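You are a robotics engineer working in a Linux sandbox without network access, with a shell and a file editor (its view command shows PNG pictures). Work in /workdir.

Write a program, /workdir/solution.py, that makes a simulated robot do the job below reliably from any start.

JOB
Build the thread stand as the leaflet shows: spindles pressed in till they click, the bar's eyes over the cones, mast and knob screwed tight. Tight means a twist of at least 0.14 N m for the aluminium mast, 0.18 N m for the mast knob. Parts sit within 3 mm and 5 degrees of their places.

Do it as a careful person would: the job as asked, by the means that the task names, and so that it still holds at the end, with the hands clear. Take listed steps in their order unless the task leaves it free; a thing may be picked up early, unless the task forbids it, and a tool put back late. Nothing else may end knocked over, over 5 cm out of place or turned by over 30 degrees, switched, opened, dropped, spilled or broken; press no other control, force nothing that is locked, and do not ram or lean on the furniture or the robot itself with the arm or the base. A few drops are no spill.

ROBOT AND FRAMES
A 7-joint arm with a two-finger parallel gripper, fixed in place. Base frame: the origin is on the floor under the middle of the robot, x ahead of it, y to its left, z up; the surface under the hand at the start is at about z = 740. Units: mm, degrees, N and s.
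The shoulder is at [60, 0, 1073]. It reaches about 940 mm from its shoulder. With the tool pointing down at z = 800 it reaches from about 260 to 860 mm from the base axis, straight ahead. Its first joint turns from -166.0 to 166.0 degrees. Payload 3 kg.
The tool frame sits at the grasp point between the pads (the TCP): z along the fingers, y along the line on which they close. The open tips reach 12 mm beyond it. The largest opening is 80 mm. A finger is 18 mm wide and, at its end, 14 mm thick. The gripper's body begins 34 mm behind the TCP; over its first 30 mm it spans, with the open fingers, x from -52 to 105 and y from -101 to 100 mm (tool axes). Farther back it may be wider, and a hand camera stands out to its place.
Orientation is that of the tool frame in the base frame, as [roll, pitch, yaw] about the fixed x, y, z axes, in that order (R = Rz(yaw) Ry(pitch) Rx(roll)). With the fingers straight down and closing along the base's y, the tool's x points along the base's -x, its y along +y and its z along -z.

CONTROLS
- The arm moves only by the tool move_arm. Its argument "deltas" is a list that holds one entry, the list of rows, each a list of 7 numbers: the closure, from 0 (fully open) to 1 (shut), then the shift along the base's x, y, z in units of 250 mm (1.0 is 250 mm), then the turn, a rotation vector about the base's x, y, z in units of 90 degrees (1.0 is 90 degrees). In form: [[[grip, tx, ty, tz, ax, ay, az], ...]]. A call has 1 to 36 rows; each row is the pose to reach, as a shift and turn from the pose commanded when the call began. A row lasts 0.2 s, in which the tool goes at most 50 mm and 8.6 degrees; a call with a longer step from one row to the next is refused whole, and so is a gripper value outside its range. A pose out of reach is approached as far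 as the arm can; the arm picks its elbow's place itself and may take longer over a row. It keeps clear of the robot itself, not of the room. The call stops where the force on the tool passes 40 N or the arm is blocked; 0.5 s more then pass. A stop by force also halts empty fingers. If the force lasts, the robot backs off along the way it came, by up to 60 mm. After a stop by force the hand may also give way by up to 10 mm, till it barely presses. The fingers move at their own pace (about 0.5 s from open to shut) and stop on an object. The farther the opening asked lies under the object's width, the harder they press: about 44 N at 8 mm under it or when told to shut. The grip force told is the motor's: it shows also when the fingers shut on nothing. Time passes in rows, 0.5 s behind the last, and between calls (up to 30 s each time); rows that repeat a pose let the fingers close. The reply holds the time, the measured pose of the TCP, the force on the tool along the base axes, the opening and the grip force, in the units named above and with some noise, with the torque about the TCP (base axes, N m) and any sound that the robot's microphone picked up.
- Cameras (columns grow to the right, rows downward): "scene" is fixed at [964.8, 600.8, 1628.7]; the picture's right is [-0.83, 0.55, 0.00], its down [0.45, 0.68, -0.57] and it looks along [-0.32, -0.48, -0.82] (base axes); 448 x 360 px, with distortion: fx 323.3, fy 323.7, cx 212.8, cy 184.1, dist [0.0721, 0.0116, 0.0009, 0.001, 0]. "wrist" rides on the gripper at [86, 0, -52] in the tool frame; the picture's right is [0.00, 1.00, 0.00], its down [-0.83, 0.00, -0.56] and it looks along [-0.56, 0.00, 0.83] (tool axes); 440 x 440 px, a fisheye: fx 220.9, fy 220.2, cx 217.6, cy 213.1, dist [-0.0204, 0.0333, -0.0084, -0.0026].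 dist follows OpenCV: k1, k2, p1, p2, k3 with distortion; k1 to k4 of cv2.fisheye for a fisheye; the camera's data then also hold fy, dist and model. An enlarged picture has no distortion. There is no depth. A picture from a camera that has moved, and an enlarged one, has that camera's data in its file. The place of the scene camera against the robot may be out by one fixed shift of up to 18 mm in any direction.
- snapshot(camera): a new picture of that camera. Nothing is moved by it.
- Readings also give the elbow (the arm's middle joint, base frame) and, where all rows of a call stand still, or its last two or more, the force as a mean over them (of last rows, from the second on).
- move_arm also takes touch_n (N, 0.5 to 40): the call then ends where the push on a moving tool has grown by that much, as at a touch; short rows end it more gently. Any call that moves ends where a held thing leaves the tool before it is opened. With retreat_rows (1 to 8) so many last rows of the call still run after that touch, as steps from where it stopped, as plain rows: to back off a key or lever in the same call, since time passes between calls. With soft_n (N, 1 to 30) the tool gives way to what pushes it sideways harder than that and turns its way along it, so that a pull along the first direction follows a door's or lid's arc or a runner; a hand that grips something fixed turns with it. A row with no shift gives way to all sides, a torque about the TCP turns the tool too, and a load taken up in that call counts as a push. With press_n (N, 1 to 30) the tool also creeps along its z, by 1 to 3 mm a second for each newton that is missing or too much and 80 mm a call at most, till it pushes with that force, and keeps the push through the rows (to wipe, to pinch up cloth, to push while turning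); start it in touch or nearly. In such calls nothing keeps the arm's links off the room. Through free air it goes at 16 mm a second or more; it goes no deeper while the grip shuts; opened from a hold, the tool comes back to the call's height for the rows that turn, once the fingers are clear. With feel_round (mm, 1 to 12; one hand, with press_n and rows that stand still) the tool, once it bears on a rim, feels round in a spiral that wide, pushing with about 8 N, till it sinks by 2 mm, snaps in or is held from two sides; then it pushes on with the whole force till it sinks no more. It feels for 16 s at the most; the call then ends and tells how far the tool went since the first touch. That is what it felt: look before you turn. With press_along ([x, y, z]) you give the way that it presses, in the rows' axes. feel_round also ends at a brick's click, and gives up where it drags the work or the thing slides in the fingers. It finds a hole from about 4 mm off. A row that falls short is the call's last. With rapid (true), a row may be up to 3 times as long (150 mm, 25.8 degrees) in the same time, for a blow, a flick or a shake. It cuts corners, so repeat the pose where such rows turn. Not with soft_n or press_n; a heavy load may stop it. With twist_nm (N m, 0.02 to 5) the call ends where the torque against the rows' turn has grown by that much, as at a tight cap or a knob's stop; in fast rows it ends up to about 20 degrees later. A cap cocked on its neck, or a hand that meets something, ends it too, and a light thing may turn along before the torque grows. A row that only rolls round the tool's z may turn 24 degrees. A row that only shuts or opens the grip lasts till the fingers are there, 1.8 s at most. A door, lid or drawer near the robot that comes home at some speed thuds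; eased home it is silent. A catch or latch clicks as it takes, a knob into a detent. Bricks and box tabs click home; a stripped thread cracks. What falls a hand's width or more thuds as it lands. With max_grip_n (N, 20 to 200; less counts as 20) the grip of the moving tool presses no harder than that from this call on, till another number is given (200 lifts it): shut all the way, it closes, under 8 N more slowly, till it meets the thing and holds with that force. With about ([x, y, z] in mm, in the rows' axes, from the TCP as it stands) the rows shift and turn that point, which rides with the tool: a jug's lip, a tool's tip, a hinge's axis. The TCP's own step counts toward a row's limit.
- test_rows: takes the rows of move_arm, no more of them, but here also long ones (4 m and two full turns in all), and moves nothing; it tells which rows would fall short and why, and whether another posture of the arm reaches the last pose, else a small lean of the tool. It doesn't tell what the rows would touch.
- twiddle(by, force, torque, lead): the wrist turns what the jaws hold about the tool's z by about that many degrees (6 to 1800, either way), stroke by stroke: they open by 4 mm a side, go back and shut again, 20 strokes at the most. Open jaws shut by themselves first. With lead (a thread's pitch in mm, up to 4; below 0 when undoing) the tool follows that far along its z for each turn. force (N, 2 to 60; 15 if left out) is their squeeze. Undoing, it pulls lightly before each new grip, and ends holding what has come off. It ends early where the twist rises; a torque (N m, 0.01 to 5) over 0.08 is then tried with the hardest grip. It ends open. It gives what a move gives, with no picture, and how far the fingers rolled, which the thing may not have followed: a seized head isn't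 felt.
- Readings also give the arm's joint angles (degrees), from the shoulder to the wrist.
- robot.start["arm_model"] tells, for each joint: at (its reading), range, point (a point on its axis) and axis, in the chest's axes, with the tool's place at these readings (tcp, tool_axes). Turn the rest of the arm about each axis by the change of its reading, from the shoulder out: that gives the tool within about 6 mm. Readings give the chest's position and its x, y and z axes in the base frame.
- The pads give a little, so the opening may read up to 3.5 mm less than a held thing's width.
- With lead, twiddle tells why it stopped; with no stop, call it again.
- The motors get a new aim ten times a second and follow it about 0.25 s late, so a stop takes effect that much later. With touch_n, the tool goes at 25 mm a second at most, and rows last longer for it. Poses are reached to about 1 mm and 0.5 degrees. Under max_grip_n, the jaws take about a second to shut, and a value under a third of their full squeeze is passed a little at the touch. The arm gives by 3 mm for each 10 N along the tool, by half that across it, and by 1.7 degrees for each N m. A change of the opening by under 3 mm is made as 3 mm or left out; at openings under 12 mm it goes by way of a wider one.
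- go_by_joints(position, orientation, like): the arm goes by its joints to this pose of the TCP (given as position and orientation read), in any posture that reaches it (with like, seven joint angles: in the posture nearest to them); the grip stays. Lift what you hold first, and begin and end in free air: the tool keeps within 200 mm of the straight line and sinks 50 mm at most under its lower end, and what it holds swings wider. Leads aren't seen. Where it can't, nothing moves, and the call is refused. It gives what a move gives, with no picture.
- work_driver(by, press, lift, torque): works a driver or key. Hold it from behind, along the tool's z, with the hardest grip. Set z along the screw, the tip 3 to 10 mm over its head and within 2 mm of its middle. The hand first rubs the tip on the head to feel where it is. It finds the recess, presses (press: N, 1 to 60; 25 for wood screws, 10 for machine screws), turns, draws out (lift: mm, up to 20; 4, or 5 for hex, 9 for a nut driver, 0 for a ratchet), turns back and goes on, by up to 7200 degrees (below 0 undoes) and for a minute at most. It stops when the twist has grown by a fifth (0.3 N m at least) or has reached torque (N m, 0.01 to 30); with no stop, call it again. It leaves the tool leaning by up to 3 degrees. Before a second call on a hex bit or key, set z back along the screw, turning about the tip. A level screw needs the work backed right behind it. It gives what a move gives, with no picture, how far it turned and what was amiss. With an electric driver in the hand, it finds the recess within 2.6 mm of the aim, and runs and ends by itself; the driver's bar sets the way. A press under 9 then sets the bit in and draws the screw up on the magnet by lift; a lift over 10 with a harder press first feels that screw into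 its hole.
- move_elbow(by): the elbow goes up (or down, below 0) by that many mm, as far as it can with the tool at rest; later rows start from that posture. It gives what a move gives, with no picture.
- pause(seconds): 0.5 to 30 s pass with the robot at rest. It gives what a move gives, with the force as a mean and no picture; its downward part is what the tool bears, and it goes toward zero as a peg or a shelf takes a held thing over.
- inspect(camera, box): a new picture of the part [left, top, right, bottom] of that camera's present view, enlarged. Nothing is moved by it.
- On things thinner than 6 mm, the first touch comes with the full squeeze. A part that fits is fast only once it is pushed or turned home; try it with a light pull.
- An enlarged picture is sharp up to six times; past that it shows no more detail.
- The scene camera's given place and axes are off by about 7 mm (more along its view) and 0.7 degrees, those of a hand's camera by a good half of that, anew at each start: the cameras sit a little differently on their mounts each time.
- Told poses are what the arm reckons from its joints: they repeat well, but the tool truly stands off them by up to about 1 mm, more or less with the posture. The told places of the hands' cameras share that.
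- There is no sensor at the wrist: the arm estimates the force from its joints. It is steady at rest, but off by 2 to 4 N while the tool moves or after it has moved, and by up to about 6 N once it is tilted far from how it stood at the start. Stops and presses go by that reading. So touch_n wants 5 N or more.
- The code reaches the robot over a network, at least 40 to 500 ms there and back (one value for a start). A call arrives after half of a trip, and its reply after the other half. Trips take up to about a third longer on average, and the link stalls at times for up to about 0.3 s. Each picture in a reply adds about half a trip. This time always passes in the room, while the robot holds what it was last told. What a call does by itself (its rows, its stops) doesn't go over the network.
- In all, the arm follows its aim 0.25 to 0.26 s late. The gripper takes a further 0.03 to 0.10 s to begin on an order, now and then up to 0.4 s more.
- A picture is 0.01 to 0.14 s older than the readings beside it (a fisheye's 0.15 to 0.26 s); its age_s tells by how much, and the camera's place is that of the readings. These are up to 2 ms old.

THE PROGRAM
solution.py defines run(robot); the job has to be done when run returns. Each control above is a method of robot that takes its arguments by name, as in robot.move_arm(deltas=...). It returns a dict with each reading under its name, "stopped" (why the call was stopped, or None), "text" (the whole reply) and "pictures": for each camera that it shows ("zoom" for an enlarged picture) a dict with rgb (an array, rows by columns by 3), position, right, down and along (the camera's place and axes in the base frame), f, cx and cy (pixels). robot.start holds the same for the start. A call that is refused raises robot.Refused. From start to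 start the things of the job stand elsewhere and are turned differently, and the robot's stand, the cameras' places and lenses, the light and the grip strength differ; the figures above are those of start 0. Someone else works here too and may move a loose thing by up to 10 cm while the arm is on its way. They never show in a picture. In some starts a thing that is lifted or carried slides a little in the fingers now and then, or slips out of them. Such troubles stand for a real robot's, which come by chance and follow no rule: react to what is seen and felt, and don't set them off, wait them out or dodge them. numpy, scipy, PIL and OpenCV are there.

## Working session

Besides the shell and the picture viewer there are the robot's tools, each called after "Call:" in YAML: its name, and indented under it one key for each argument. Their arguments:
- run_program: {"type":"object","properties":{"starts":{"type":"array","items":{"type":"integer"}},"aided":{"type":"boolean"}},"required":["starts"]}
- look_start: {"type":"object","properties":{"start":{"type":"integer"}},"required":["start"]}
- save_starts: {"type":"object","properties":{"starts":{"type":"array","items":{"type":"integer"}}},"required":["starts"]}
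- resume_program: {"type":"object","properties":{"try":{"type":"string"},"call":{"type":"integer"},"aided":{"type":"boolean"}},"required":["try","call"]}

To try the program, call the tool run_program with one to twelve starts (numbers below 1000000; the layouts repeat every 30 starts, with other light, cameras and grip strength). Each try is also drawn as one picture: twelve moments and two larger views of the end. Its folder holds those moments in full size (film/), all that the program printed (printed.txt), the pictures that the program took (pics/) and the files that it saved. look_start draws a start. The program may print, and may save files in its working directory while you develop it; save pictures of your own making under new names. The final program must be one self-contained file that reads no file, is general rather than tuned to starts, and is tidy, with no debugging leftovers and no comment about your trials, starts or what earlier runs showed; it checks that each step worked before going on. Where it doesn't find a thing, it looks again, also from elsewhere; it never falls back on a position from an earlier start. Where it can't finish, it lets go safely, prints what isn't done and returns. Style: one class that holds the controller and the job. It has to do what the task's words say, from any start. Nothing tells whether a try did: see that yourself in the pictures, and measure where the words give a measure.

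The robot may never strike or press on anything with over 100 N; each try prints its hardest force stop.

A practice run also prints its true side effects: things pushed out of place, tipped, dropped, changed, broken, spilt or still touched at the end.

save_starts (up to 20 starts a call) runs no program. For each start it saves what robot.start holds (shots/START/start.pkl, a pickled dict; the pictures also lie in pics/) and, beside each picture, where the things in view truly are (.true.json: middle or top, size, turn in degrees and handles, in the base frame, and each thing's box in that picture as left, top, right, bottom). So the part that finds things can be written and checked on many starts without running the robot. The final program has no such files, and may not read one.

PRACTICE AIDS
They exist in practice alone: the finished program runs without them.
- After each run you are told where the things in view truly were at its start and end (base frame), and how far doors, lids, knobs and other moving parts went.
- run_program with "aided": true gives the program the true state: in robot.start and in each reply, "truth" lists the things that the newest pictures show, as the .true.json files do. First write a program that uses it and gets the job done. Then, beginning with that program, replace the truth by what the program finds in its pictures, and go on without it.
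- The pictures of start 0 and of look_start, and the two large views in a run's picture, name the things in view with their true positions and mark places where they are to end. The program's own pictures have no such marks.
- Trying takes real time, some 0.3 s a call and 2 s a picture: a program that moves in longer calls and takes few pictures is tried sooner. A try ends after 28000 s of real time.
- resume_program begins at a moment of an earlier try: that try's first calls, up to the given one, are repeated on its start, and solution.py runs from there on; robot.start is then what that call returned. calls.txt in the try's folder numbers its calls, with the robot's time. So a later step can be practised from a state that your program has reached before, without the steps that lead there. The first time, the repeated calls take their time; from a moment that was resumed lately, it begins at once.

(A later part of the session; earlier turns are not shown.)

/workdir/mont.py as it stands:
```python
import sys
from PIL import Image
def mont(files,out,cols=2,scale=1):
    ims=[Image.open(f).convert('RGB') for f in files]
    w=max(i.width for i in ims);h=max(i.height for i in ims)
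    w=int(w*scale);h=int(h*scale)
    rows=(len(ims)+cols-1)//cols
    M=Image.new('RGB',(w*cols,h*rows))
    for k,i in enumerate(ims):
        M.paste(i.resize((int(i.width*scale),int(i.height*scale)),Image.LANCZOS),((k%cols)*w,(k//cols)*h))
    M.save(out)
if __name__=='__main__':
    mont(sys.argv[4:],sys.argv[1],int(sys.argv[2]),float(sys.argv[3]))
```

View /workdir/tmp/ends.png

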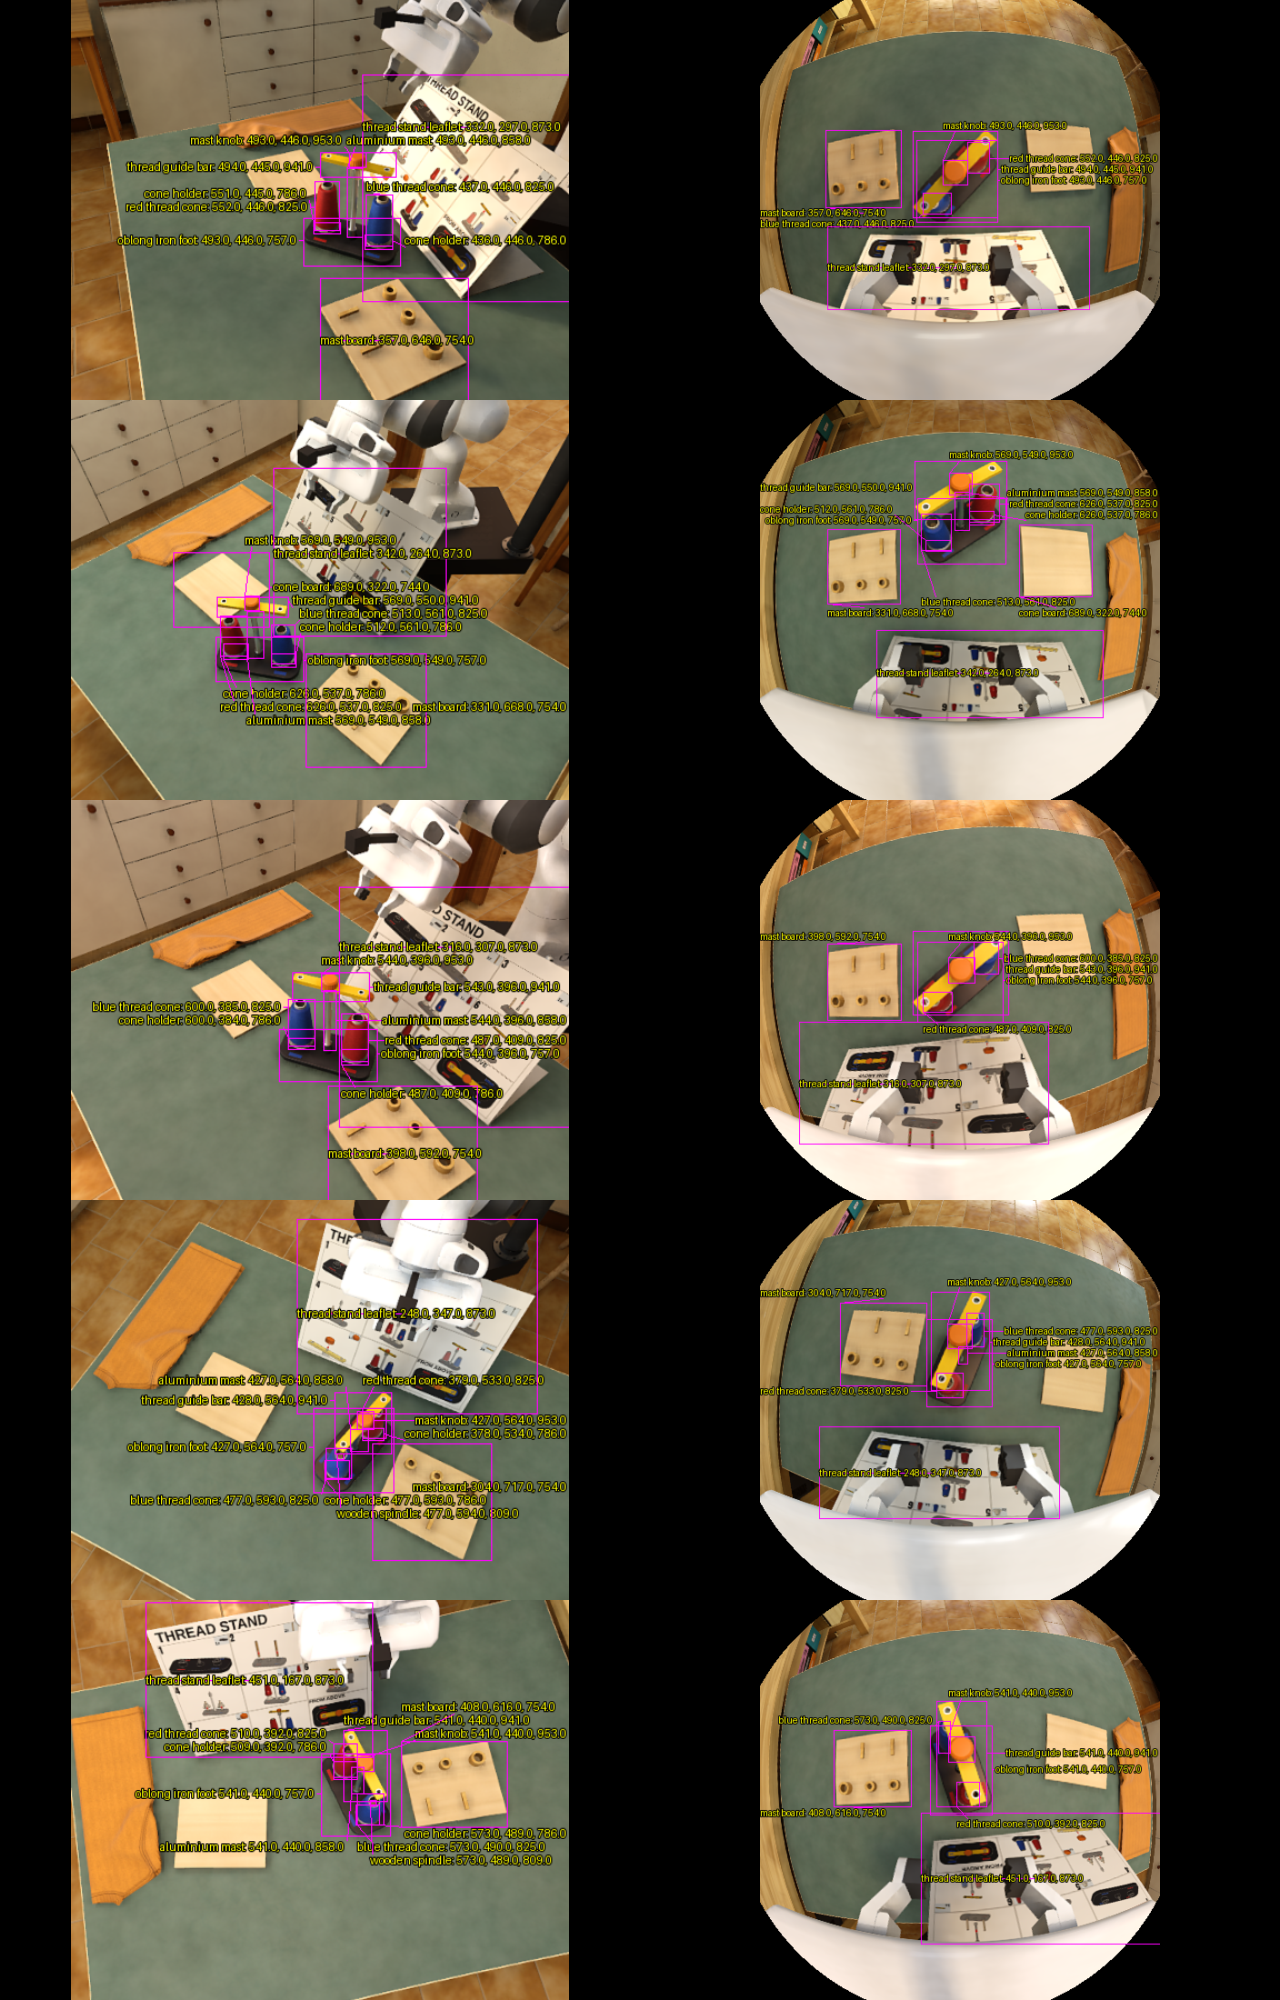

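View /workdir/runs/055_start134/film.png

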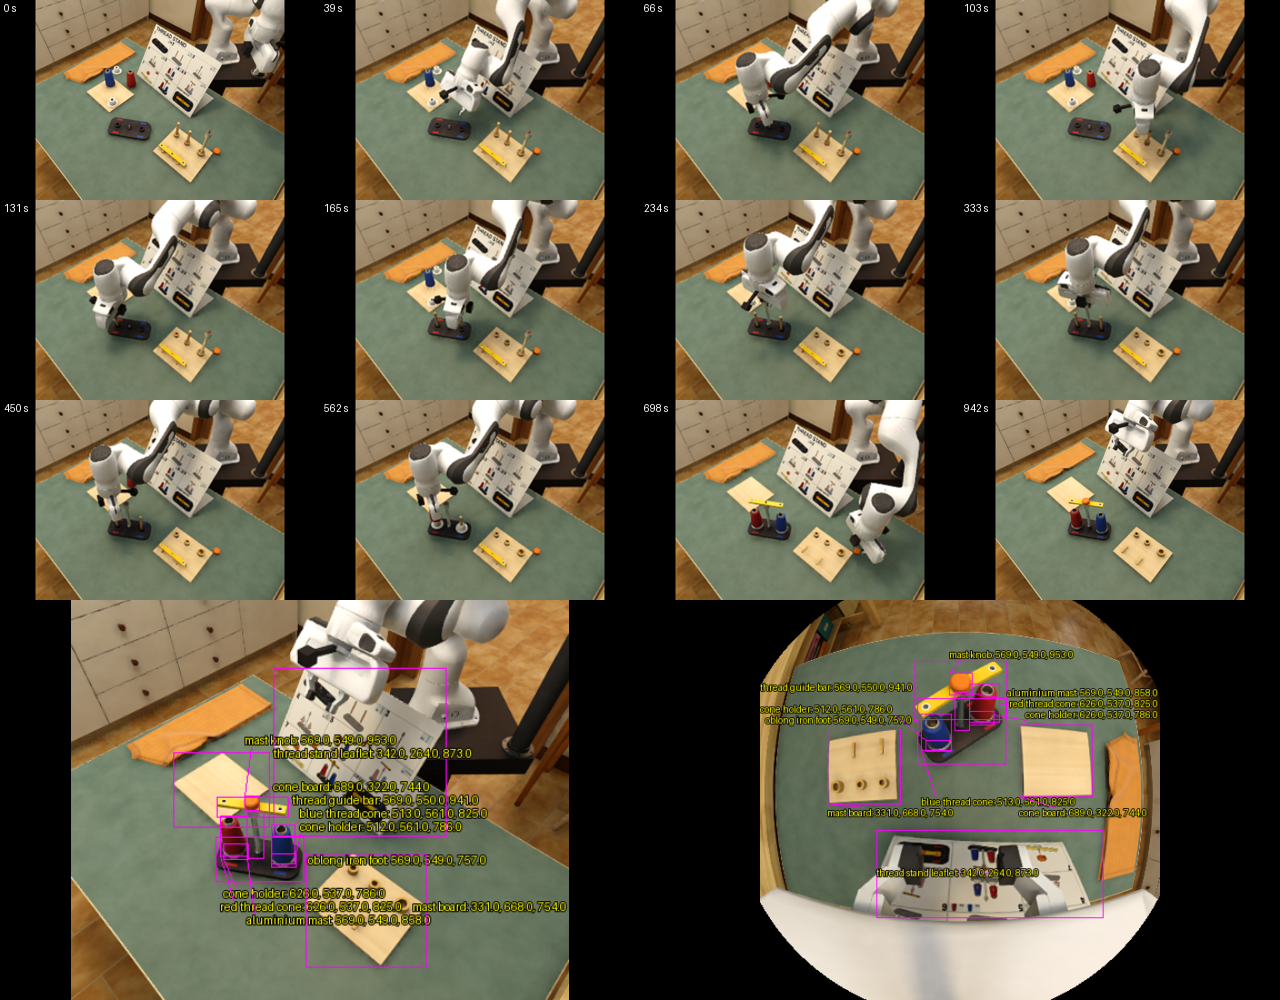

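Call:
run_program:
  starts: [121,122,124,125,126,128,129,130,132,133]

```text
start 121: the program ran to its end; ended at 923 s after 344 calls; force stops 0; side effects: none; picture: runs/056_start121/film.png
truly, at the start (base frame, mm): oblong iron foot middle [600.0, 521.0, 757.0], turned -22.0 degrees; cone holder middle [784.0, 178.0, 762.0], turned -57.0 degrees; red thread cone middle [631.0, 105.0, 762.0], turned 110.0 degrees; cone holder middle [702.0, 311.0, 764.0], turned 166.0 degrees; blue thread cone middle [584.0, 241.0, 792.0], turned -93.0 degrees; thread guide bar middle [429.0, 646.0, 760.0], turned 130.0 degrees; wooden spindle middle [388.0, 554.0, 800.0], turned 130.0 degrees; wooden spindle middle [350.0, 600.0, 800.0], turned 130.0 degrees; aluminium mast middle [304.0, 656.0, 844.0], turned 130.0 degrees; mast knob middle [285.0, 528.0, 748.0], turned -150.0 degrees; thread stand leaflet middle [310.0, 283.0, 873.0], turned 137.0 degrees; mast board middle [378.0, 637.0, 754.0], turned 130.0 degrees; cone board middle [732.0, 275.0, 744.0], turned 121.0 degrees
truly, at the end (base frame, mm): oblong iron foot middle [600.0, 521.0, 757.0], turned -22.0 degrees; cone holder middle [654.0, 500.0, 786.0], turned -170.0 degrees; red thread cone middle [546.0, 544.0, 825.0], turned 138.0 degrees; cone holder middle [547.0, 543.0, 786.0], turned -21.0 degrees; blue thread cone middle [654.0, 500.0, 825.0], turned -160.0 degrees; thread guide bar middle [601.0, 522.0, 941.0], turned 158.0 degrees; wooden spindle middle [547.0, 543.0, 809.0], turned 120.0 degrees; wooden spindle middle [654.0, 499.0, 809.0], turned 108.0 degrees; aluminium mast middle [600.0, 521.0, 858.0], turned 102.0 degrees; mast knob middle [600.0, 521.0, 953.0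], turned -176.0 degrees; thread stand leaflet middle [310.0, 283.0, 873.0], turned 137.0 degrees; mast board middle [378.0, 637.0, 754.0], turned 130.0 degrees
Setback: the red cone needs another grip.
The thread stand is built.

start 122: the program ran to its end; ended at 919 s after 338 calls; force stops 0; side effects: none; picture: runs/056_start122/film.png
truly, at the start (base frame, mm): oblong iron foot middle [548.0, 490.0, 757.0], turned -134.0 degrees; cone holder middle [836.0, 286.0, 764.0], turned 136.0 degrees; red thread cone middle [784.0, 184.0, 800.0], turned 9.0 degrees; cone holder middle [767.0, 352.0, 764.0], turned 136.0 degrees; blue thread cone middle [717.0, 258.0, 800.0], turned 101.0 degrees; thread guide bar middle [410.0, 713.0, 760.0], turned 138.0 degrees; wooden spindle middle [384.0, 616.0, 800.0], turned 138.0 degrees; wooden spindle middle [339.0, 656.0, 800.0], turned 138.0 degrees; aluminium mast middle [285.0, 704.0, 844.0], turned 138.0 degrees; mast knob middle [425.0, 554.0, 748.0], turned 154.0 degrees; thread stand leaflet middle [408.0, 269.0, 873.0], turned 137.0 degrees
truly, at the end (base frame, mm): oblong iron foot middle [548.0, 490.0, 757.0], turned -134.0 degrees; cone holder middle [588.0, 531.0, 786.0], turned -91.0 degrees; red thread cone middle [587.0, 531.0, 825.0], turned -19.0 degrees; cone holder middle [508.0, 448.0, 786.0], turned -67.0 degrees; blue thread cone middle [508.0, 449.0, 825.0], turned -122.0 degrees; thread guide bar middle [548.0, 490.0, 941.0], turned -131.0 degrees; aluminium mast middle [548.0, 490.0, 858.0], turned 113.0 degrees; mast knob middle [548.0, 490.0, 953.0], turned 118.0 degrees; thread stand leaflet middle [408.0, 269.0, 873.0], turned 137.0 degrees
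Setback: stopped on the way: stopped in row 5: the held thing left the tool; the commanded pose is now the measured one.
Setback: the first holder does not go into its place.
The thread stand is built.

start 124: the program ran to its end; ended at 858 s after 313 calls; force stops 0; side effects: none; picture: runs/056_start124/film.png
truly, at the start (base frame, mm): oblong iron foot middle [639.0, 537.0, 757.0], turned 146.0 degrees; cone holder middle [817.0, 248.0, 764.0], turned 58.0 degrees; red thread cone middle [728.0, 166.0, 792.0], turned -158.0 degrees; cone holder middle [758.0, 388.0, 764.0], turned 135.0 degrees; blue thread cone middle [567.0, 370.0, 763.0], turned 26.0 degrees; thread guide bar middle [434.0, 641.0, 760.0], turned 118.0 degrees; wooden spindle middle [376.0, 559.0, 800.0], turned 118.0 degrees; wooden spindle middle [347.0, 612.0, 800.0], turned 118.0 degrees; aluminium mast middle [313.0, 675.0, 844.0], turned 118.0 degrees; mast knob middle [384.0, 622.0, 756.0], turned 28.0 degrees; thread stand leaflet middle [377.0, 296.0, 873.0], turned 134.0 degrees
truly, at the end (base frame, mm): oblong iron foot middle [639.0, 537.0, 757.0], turned 146.0 degrees; cone holder middle [591.0, 570.0, 786.0], turned 83.0 degrees; red thread cone middle [686.0, 504.0, 825.0], turned -83.0 degrees; cone holder middle [687.0, 504.0, 786.0], turned -124.0 degrees; blue thread cone middle [591.0, 570.0, 825.0], turned 11.0 degrees; thread guide bar middle [638.0, 537.0, 941.0], turned 145.0 degrees; wooden spindle middle [687.0, 504.0, 809.0], turned 95.0 degrees; wooden spindle middle [591.0, 569.0, 809.0], turned 101.0 degrees; aluminium mast middle [639.0, 537.0, 858.0], turned 93.0 degrees; mast knob middle [639.0, 537.0, 953.0], turned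 0.0 degrees; thread stand leaflet middle [377.0, 296.0, 873.0], turned 134.0 degrees; mast board middle [382.0, 642.0, 754.0], turned 118.0 degrees
Setback: the mast has been moved.
The thread stand is built.

start 125: the program ran to its end; ended at 917 s after 335 calls; force stops 0; side effects: none; picture: runs/056_start125/film.png
truly, at the start (base frame, mm): oblong iron foot middle [567.0, 484.0, 757.0], turned 167.0 degrees; cone holder middle [848.0, 294.0, 764.0], turned 11.0 degrees; red thread cone middle [601.0, 291.0, 792.0], turned -47.0 degrees; cone holder middle [674.0, 213.0, 756.0], turned 38.0 degrees; blue thread cone middle [741.0, 376.0, 800.0], turned -54.0 degrees; thread guide bar middle [453.0, 708.0, 760.0], turned 135.0 degrees; wooden spindle middle [421.0, 612.0, 800.0], turned 135.0 degrees; wooden spindle middle [378.0, 655.0, 800.0], turned 135.0 degrees; aluminium mast middle [327.0, 706.0, 844.0], turned 135.0 degrees; mast knob middle [328.0, 567.0, 748.0], turned -66.0 degrees; thread stand leaflet middle [362.0, 315.0, 873.0], turned 134.0 degrees
truly, at the end (base frame, mm): oblong iron foot middle [567.0, 484.0, 757.0], turned 167.0 degrees; cone holder middle [511.0, 497.0, 786.0], turned 53.0 degrees; red thread cone middle [623.0, 472.0, 825.0], turned -60.0 degrees; cone holder middle [623.0, 472.0, 786.0], turned 65.0 degrees; blue thread cone middle [511.0, 497.0, 825.0], turned -68.0 degrees; thread guide bar middle [567.0, 485.0, 941.0], turned 167.0 degrees; wooden spindle middle [624.0, 472.0, 809.0], turned 112.0 degrees; wooden spindle middle [510.0, 497.0, 809.0], turned 113.0 degrees; aluminium mast middle [567.0, 484.0, 858.0], turned 106.0 degrees; mast knob middle [567.0, 484.0, 953.0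], turned -90.0 degrees; thread stand leaflet middle [362.0, 315.0, 873.0], turned 134.0 degrees
The thread stand is built.

start 126: the program ran to its end; ended at 805 s after 328 calls; force stops 0; side effects: cone guide is still touched; picture: runs/056_start126/film.png
truly, at the start (base frame, mm): oblong iron foot middle [509.0, 565.0, 757.0], turned 57.0 degrees; cone holder middle [699.0, 266.0, 762.0], turned 168.0 degrees; red thread cone middle [600.0, 307.0, 792.0], turned -40.0 degrees; cone holder middle [672.0, 370.0, 764.0], turned -27.0 degrees; blue thread cone middle [507.0, 409.0, 762.0], turned -94.0 degrees; thread guide bar middle [363.0, 790.0, 760.0], turned 135.0 degrees; wooden spindle middle [332.0, 694.0, 800.0], turned 135.0 degrees; wooden spindle middle [289.0, 736.0, 800.0], turned 135.0 degrees; aluminium mast middle [238.0, 787.0, 844.0], turned 135.0 degrees; mast knob middle [283.0, 642.0, 748.0], turned 67.0 degrees; thread stand leaflet middle [292.0, 428.0, 873.0], turned 139.0 degrees
truly, at the end (base frame, mm): oblong iron foot middle [508.0, 567.0, 757.0], turned 55.0 degrees; cone holder middle [474.0, 520.0, 786.0], turned -113.0 degrees; red thread cone middle [474.0, 521.0, 825.0], turned 125.0 degrees; cone holder middle [541.0, 615.0, 786.0], turned -46.0 degrees; blue thread cone middle [542.0, 615.0, 825.0], turned 39.0 degrees; thread guide bar middle [508.0, 568.0, 1060.0], turned 55.0 degrees; wooden spindle middle [474.0, 520.0, 809.0], turned 115.0 degrees; aluminium mast middle [508.0, 567.0, 858.0], turned 106.0 degrees; mast knob middle [283.0, 642.0, 748.0], turned 67.0 degrees; thread stand leaflet middle [292.0, 428.0, 873.0], turned 139.0 degrees; cone board middle [685.0, 401.0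, 744.0], turned 135.0 degrees; mast board middle [314.0, 775.0, 754.0], turned 135.0 degrees
Setback: the second holder has been moved.
Setback: there is no place for the bar.
Setback: there is no place for the bar.
Setback: there is no place for the bar.
Setback: there is no place for the bar.
Setback: there is no place for the bar.
Setback: there is no place for the bar.
Setback: there is no place for the bar.
Setback: there is no place for the bar.
Not done: bar, knob.

start 128: the program ran to its end; ended at 904 s after 353 calls; force stops 0; side effects: none; picture: runs/056_start128/film.png
truly, at the start (base frame, mm): oblong iron foot middle [696.0, -60.0, 757.0], turned -1.0 degrees; cone holder middle [684.0, -365.0, 761.0], turned -114.0 degrees; red thread cone middle [598.0, -327.0, 800.0], turned -146.0 degrees; cone holder middle [703.0, -168.0, 764.0], turned 62.0 degrees; blue thread cone middle [674.0, -250.0, 800.0], turned -100.0 degrees; thread guide bar middle [638.0, 257.0, 760.0], turned 89.0 degrees; wooden spindle middle [547.0, 213.0, 800.0], turned 89.0 degrees; wooden spindle middle [548.0, 273.0, 800.0], turned 89.0 degrees; aluminium mast middle [549.0, 345.0, 844.0], turned 89.0 degrees; mast knob middle [639.0, 359.0, 756.0], turned 89.0 degrees; mast board middle [593.0, 282.0, 754.0], turned 89.0 degrees
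truly, at the end (base frame, mm): oblong iron foot middle [696.0, -60.0, 757.0], turned -1.0 degrees; cone holder middle [753.0, -60.0, 786.0], turned 179.0 degrees; red thread cone middle [638.0, -57.0, 825.0], turned -68.0 degrees; cone holder middle [638.0, -58.0, 786.0], turned 110.0 degrees; blue thread cone middle [753.0, -60.0, 825.0], turned -69.0 degrees; thread guide bar middle [695.0, -60.0, 941.0], turned 0.0 degrees; wooden spindle middle [638.0, -58.0, 809.0], turned 31.0 degrees; aluminium mast middle [696.0, -60.0, 858.0], turned 49.0 degrees; mast knob middle [696.0, -60.0, 953.0], turned 41.0 degrees; thread stand leaflet middle [405.0, -80.0, 873.0], turned 100.0 degrees; cone board middle [664.0, -248.0, 744.0], turned 85.0 degrees
Setback: the fingers met something at the second spindle.
The thread stand is built.

start 129: the program ran to its end; ended at 895 s after 320 calls; force stops 0; side effects: none; picture: runs/056_start129/film.png
truly, at the start (base frame, mm): oblong iron foot middle [645.0, 47.0, 757.0], turned -57.0 degrees; cone holder middle [688.0, -284.0, 764.0], turned 89.0 degrees; red thread cone middle [495.0, -244.0, 762.0], turned -83.0 degrees; cone holder middle [721.0, -188.0, 764.0], turned -71.0 degrees; blue thread cone middle [596.0, -130.0, 800.0], turned 126.0 degrees; thread guide bar middle [721.0, 300.0, 760.0], turned 90.0 degrees; wooden spindle middle [631.0, 255.0, 800.0], turned 90.0 degrees; wooden spindle middle [631.0, 315.0, 800.0], turned 90.0 degrees; aluminium mast middle [631.0, 387.0, 844.0], turned 90.0 degrees; mast knob middle [541.0, 268.0, 748.0], turned 176.0 degrees; thread stand leaflet middle [407.0, 26.0, 873.0], turned 88.0 degrees; cone board middle [666.0, -216.0, 744.0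], turned 89.0 degrees
truly, at the end (base frame, mm): oblong iron foot middle [645.0, 47.0, 757.0], turned -57.0 degrees; cone holder middle [613.0, 96.0, 786.0], turned 92.0 degrees; red thread cone middle [614.0, 96.0, 825.0], turned -12.0 degrees; cone holder middle [676.0, -1.0, 786.0], turned -114.0 degrees; blue thread cone middle [677.0, -2.0, 825.0], turned 119.0 degrees; thread guide bar middle [645.0, 47.0, 941.0], turned 122.0 degrees; wooden spindle middle [676.0, -1.0, 809.0], turned 64.0 degrees; aluminium mast middle [645.0, 47.0, 858.0], turned 58.0 degrees; mast knob middle [645.0, 47.0, 953.0], turned 152.0 degrees; thread stand leaflet middle [407.0, 26.0, 873.0], turned 88.0 degrees; cone board middle [666.0, -216.0, 744.0], turned 89.0 degrees
The thread stand is built.

start 130: the program ran to its end; ended at 940 s after 353 calls; force stops 0; side effects: none; picture: runs/056_start130/film.png
truly, at the start (base frame, mm): oblong iron foot middle [709.0, -14.0, 757.0], turned 15.0 degrees; cone holder middle [523.0, -316.0, 756.0], turned -146.0 degrees; red thread cone middle [688.0, -351.0, 800.0], turned 39.0 degrees; cone holder middle [736.0, -188.0, 760.0], turned 108.0 degrees; blue thread cone middle [520.0, -141.0, 762.0], turned -123.0 degrees; thread guide bar middle [723.0, 199.0, 760.0], turned 96.0 degrees; wooden spindle middle [639.0, 145.0, 800.0], turned 96.0 degrees; wooden spindle middle [632.0, 205.0, 800.0], turned 96.0 degrees; aluminium mast middle [625.0, 276.0, 844.0], turned 96.0 degrees; mast knob middle [528.0, 219.0, 748.0], turned -145.0 degrees; thread stand leaflet middle [367.0, -95.0, 873.0], turned 91.0 degrees
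truly, at the end (base frame, mm): oblong iron foot middle [708.0, -14.0, 757.0], turned 15.0 degrees; cone holder middle [652.0, -29.0, 786.0], turned 90.0 degrees; red thread cone middle [653.0, -28.0, 825.0], turned 120.0 degrees; cone holder middle [765.0, 1.0, 786.0], turned 58.0 degrees; blue thread cone middle [765.0, 0.0, 825.0], turned -42.0 degrees; thread guide bar middle [708.0, -14.0, 941.0], turned 15.0 degrees; wooden spindle middle [652.0, -29.0, 809.0], turned 81.0 degrees; aluminium mast middle [708.0, -14.0, 858.0], turned 70.0 degrees; mast knob middle [708.0, -14.0, 953.0], turned -175.0 degrees; thread stand leaflet middle [367.0, -95.0, 873.0], turned 91.0 degrees; mast board middle [676.0, 219.0, 754.0], turned 96.0 degrees
Setback: the blue cone has slipped out.
Setback: the second holder has slipped out.
The thread stand is built.

start 132: the program ran to its end; ended at 999 s after 326 calls; force stops 0; side effects: none; picture: runs/056_start132/film.png
truly, at the start (base frame, mm): oblong iron foot middle [446.0, 493.0, 757.0], turned 93.0 degrees; cone holder middle [566.0, 329.0, 764.0], turned -145.0 degrees; red thread cone middle [735.0, 338.0, 800.0], turned 88.0 degrees; cone holder middle [683.0, 413.0, 764.0], turned -150.0 degrees; blue thread cone middle [625.0, 201.0, 792.0], turned 38.0 degrees; thread guide bar middle [313.0, 704.0, 760.0], turned 126.0 degrees; wooden spindle middle [267.0, 615.0, 800.0], turned 126.0 degrees; wooden spindle middle [231.0, 664.0, 800.0], turned 126.0 degrees; aluminium mast middle [189.0, 722.0, 844.0], turned 126.0 degrees; mast knob middle [204.0, 625.0, 754.0], turned 24.0 degrees; thread stand leaflet middle [201.0, 415.0, 873.0], turned 135.0 degrees; cone board middle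 [654.0, 357.0, 744.0], turned 135.0 degrees; mast board middle [262.0, 698.0, 754.0], turned 126.0 degrees
truly, at the end (base frame, mm): oblong iron foot middle [447.0, 493.0, 757.0], turned 92.0 degrees; cone holder middle [449.0, 436.0, 786.0], turned -107.0 degrees; red thread cone middle [450.0, 436.0, 825.0], turned 1.0 degrees; cone holder middle [443.0, 551.0, 786.0], turned -22.0 degrees; blue thread cone middle [443.0, 551.0, 825.0], turned 141.0 degrees; thread guide bar middle [447.0, 493.0, 941.0], turned 91.0 degrees; aluminium mast middle [447.0, 493.0, 858.0], turned 97.0 degrees; mast knob middle [447.0, 493.0, 953.0], turned -141.0 degrees; thread stand leaflet middle [201.0, 415.0, 873.0], turned 135.0 degrees; cone board middle [654.0, 357.0, 744.0], turned 135.0 degrees
Setback: the knob has been moved.
The thread stand is built.

start 133: the program ran to its end; ended at 893 s after 327 calls; force stops 0; side effects: none; picture: runs/056_start133/film.png
truly, at the start (base frame, mm): oblong iron foot middle [570.0, 446.0, 757.0], turned 34.0 degrees; cone holder middle [625.0, 279.0, 756.0], turned -73.0 degrees; red thread cone middle [765.0, 124.0, 792.0], turned -145.0 degrees; cone holder middle [809.0, 343.0, 764.0], turned 135.0 degrees; blue thread cone middle [848.0, 264.0, 800.0], turned -85.0 degrees; thread guide bar middle [462.0, 672.0, 760.0], turned 129.0 degrees; wooden spindle middle [420.0, 580.0, 800.0], turned 129.0 degrees; wooden spindle middle [382.0, 627.0, 800.0], turned 129.0 degrees; aluminium mast middle [337.0, 683.0, 844.0], turned 129.0 degrees; mast knob middle [426.0, 643.0, 756.0], turned -45.0 degrees; thread stand leaflet middle [421.0, 273.0, 873.0], turned 135.0 degrees
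truly, at the end (base frame, mm): oblong iron foot middle [570.0, 446.0, 757.0], turned 33.0 degrees; cone holder middle [521.0, 414.0, 786.0], turned -82.0 degrees; red thread cone middle [521.0, 415.0, 825.0], turned -151.0 degrees; cone holder middle [618.0, 478.0, 786.0], turned 74.0 degrees; blue thread cone middle [618.0, 479.0, 825.0], turned 78.0 degrees; thread guide bar middle [570.0, 446.0, 941.0], turned 33.0 degrees; aluminium mast middle [570.0, 446.0, 858.0], turned 102.0 degrees; mast knob middle [570.0, 446.0, 953.0], turned -65.0 degrees; thread stand leaflet middle [421.0, 273.0, 873.0], turned 135.0 degrees
The thread stand is built.
```

View /workdir/runs/056_start126/film.png

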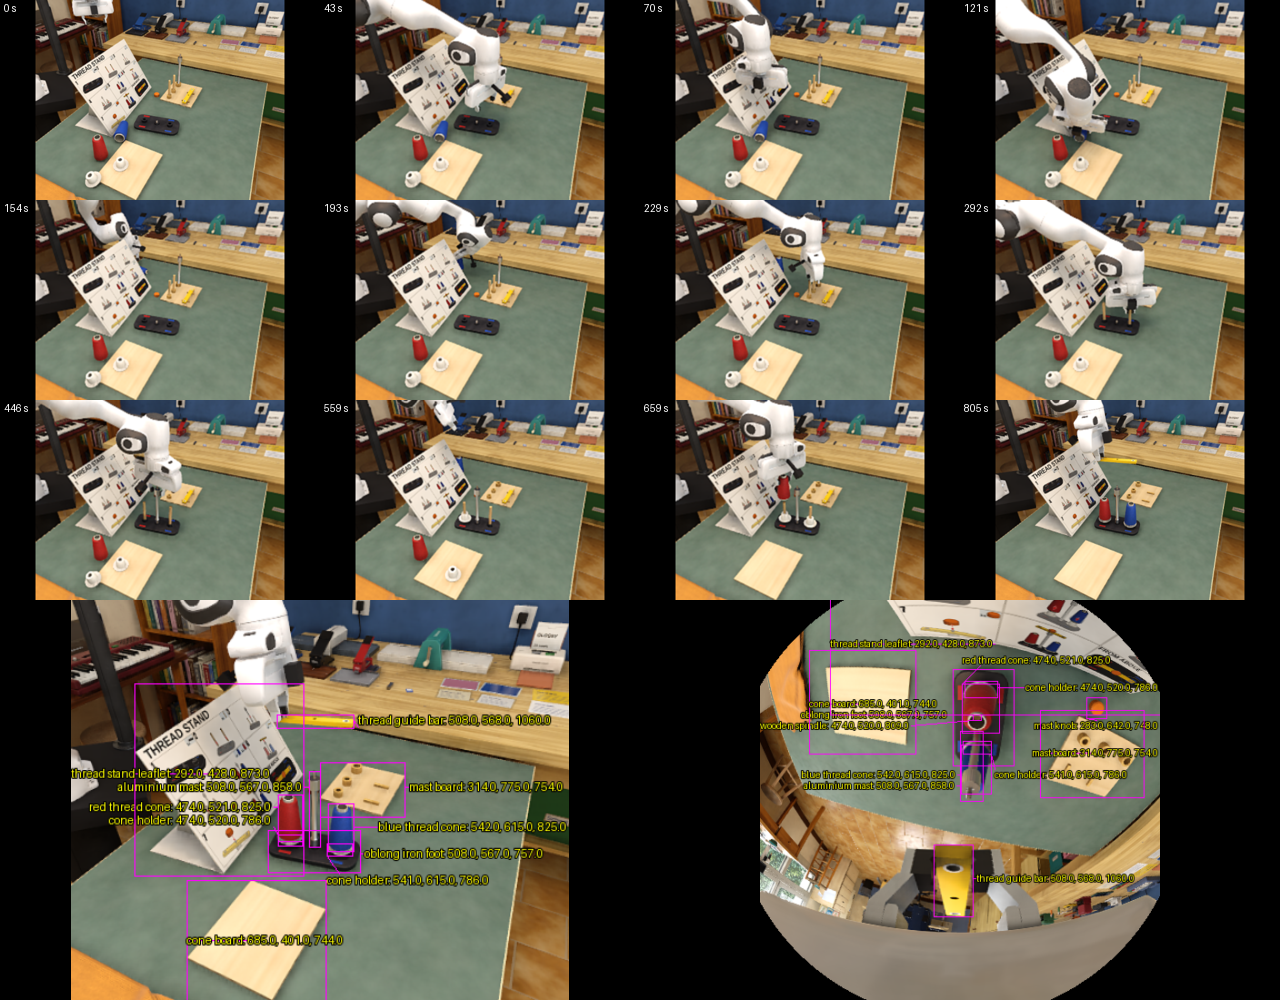

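```bash
cd /workdir; tail -60 runs/056_start126/calls.txt; ls runs/056_start126/pics | tail -30
```

```text
269 678.8 s inspect
270 683.6 s move_arm
271 683.6 s inspect
272 687.4 s move_arm
273 690.3 s move_arm
274 690.4 s inspect
275 694.7 s move_arm
276 694.7 s inspect
277 696.4 s move_arm
278 697.3 s move_elbow
279 699.4 s move_arm
280 700.3 s move_elbow
281 701.5 s go_by_joints
282 701.6 s inspect
283 704.0 s move_arm
284 706.6 s move_arm
285 707.8 s move_arm
286 710.5 s move_arm
287 715.6 s move_arm
288 719.7 s move_arm
289 720.8 s move_elbow
290 722.1 s go_by_joints
291 722.1 s inspect
292 722.6 s inspect
293 722.7 s inspect
294 725.1 s move_arm
295 728.6 s move_arm
296 732.2 s move_arm
297 733.8 s move_arm
298 736.9 s move_arm
299 739.6 s move_arm
300 739.6 s inspect
301 742.9 s move_arm
302 745.9 s move_arm
303 746.0 s inspect
304 749.6 s move_arm
305 749.6 s inspect
306 754.1 s move_arm
307 757.5 s move_arm
308 760.6 s move_arm
309 760.7 s inspect
310 765.5 s move_arm
311 769.7 s move_arm
312 770.7 s go_by_joints
313 770.8 s inspect
314 773.4 s move_arm
315 775.9 s move_arm
316 777.1 s move_arm
317 779.8 s move_arm
318 783.2 s move_arm
319 786.4 s move_arm
320 787.2 s move_elbow
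321 788.8 s go_by_joints
322 788.9 s inspect
323 789.3 s inspect
324 789.4 s inspect
325 792.5 s move_arm
326 792.5 s inspect
327 792.6 s inspect
328 805.1 s move_arm
314_zoom.json
314_zoom.png
320_zoom.json
320_zoom.png
329_zoom.json
329_zoom.png
330_zoom.json
330_zoom.png
331_zoom.json
331_zoom.png
339_zoom.json
339_zoom.png
342_zoom.json
342_zoom.png
344_zoom.json
344_zoom.png
348_zoom.json
348_zoom.png
353_zoom.json
353_zoom.png
362_zoom.json
362_zoom.png
363_zoom.json
363_zoom.png
364_zoom.json
364_zoom.png
366_zoom.json
366_zoom.png
367_zoom.json
367_zoom.png
```

```bash
cd /workdir; P=runs/056_start126/pics; python3 mont.py tmp/a.png 3 1 $P/348_zoom.png $P/353_zoom.png $P/363_zoom.png $P/364_zoom.png $P/366_zoom.png $P/367_zoom.png; cat $P/363_zoom.json; echo; cat $P/366_zoom.json; echo; cat exp/dev.py; cat src/d_match.py | sed -n 1,400p | grep -n "def "
```

```text
{"position": [409.3, 439.0, 1026.4], "right": [-0.8105, 0.5696, -0.1367], "down": [0.3188, 0.6248, 0.7127], "along": [0.4913, 0.5341, -0.688], "f": 418.4, "cx": 237.7, "cy": -17.2, "age_s": 0.247}
{"position": [409.5, 439.1, 1052.3], "right": [-0.8105, 0.5697, -0.1365], "down": [0.319, 0.6247, 0.7127], "along": [0.4913, 0.5341, -0.688], "f": 418.4, "cx": 237.7, "cy": -17.2, "age_s": 0.248}


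import pickle, time
from PIL import Image
np.set_printoptions(precision=2, suppress=True, linewidth=170)
class Dev(ThreadStandBuilder):
    verbose = True
    n = 0
    def call(self, control, **a):
        r = super().call(control, **a)
        self.n += 1
        if self.verbose and 'position' in r:
            known = ('clock', 'position', 'orientation', 'force', 'wrist_torque', 'gripper_width', 'finger_force', 'joint angles', 'elbow', 'chest', 'mean force', 'joints allow')
            extra = [l for l in r['text'].splitlines() if not l.startswith(known)]
            print(f"  #{self.n} {control} { {k: v for k, v in a.items() if k != 'deltas'} or ''} p{r['position']} d{np.round(np.array(r['position']) - self.aim[:3, 3] - (250 * np.array(a['deltas'][0][-1][1:4]) if 'deltas' in a and not r['stopped'] and 'press_n' not in a else 0), 1)} F{r.get('mean force', r['force'])} T{r['wrist_torque']} w{r['gripper_width']} g{r['finger_force']} q{np.round(r['joint angles']).astype(int)}", *extra)
        return r
    def truth(self):
        return self.call('snapshot', camera='scene')['truth']
    def shot(self, name, P=None, size=100, camera='wrist'):
        if P is None:
            pic = self.call('snapshot', camera=camera)['pictures'][camera]
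        else:
            c = self.robot.start['pictures'][camera]
            if camera == 'wrist':
                l = (np.array(P) - self.tool[:3, 3]) @ self.tool[:3, :3] - CAMERA_AT
                v = np.array([l[1], l @ [-0.8265, 0, -0.5629], l @ CAMERA_ALONG]); r = np.hypot(v[0], v[1]) + 1e-9
                uv = v[:2] / r * np.arctan2(r, v[2])
            else:
                l = np.array(P) - c['position']; v = np.array([l @ c['right'], l @ c['down'], l @ c['along']]); uv = v[:2] / v[2]
            u = uv * c['f'] + (c['cx'], c['cy']); h = size / 2 / np.linalg.norm(v) * c['f']
            H, W = c['rgb'].shape[:2]
            pic = self.call('inspect', camera=camera, box=[int(max(0, u[0] - h)), int(max(0, u[1] - h)), int(min(W, u[0] + h)), int(min(H, u[1] + h))])['pictures']['zoom']
        d = dict(pic); d['tool'] = self.tool; d['w'] = self.opening
        pickle.dump(d, open(name + '.pkl', 'wb')); Image.fromarray(pic['rgb']).save(name + '.png')
NAMES={'oblong iron foot':'foot','red thread cone':'red cone','blue thread cone':'blue cone','thread guide bar':'bar','aluminium mast':'mast','mast knob':'knob','thread stand leaflet':'leaflet','mast board':'rack','cone board':'tray','wooden spindle':'spindle','cone holder':'holder'}
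def truth_poses(tr):
    out={}
    for t in tr:
        n=NAMES.get(t['name'])
        if not n: continue
        R=yawed(float(t['yaw'])); c=np.array(t['centre']); h=t['size'][2]
        if n in('spindle','holder'):
            if any(k.endswith(n) and np.linalg.norm(apply(v,[[0,0,h/2]])[0]-c)<8 for k,v in out.items()): continue
            n=('second ' if 'first '+n in out else 'first ')+n
        out[n]=pose(c-R@[0,96.5 if n=='leaflet' else 0,h/2],R)
    return out
4:    def middle(self, name):
7:    def slack(self, name):
11:    def look_of(self, name, thin=1):
31:    def outline(self, name, poses, view, thin=1):
44:    def open_pixels(self, view, name=None):
70:    def in_sight(self, view, name, points, at):
81:    def shades(view):
88:    def colour_map(self, view):
100:    def edge_map(self, view, blur):
114:    def pixel_index(view, pixels):
119:    def evidence(self, name, poses, view, blur, thin=1, covered=None):
139:    def covers(self, name, poses, views):
143:    def score(self, name, poses, views, blur=0.6, thin=1, covers=None):
157:    def held_support(self, name, in_hands, looks, blur):
172:    def nudged(self, name, poses, by, frame=None):
181:    def climb(self, name, poses, views, slack, frame=None, blur=3.0, tries=50):
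193:    def edge_matches(self, name, where, view, reach):
221:    def fit(self, name, where, views, slack, frame=None, reach=2.0, seen_at=None):
233:        def unpack(x):
238:        def misses(x, matches):
259:    def search(self, name, views):
273:        def stands_out(centres):
302:    def has_room(self, name, poses):
312:    def set_off(self, name, views, places):
318:    def novelty(self, views, places):
320:        def colours(view):
327:    def colour_share(self, views, places, colour, size):
```

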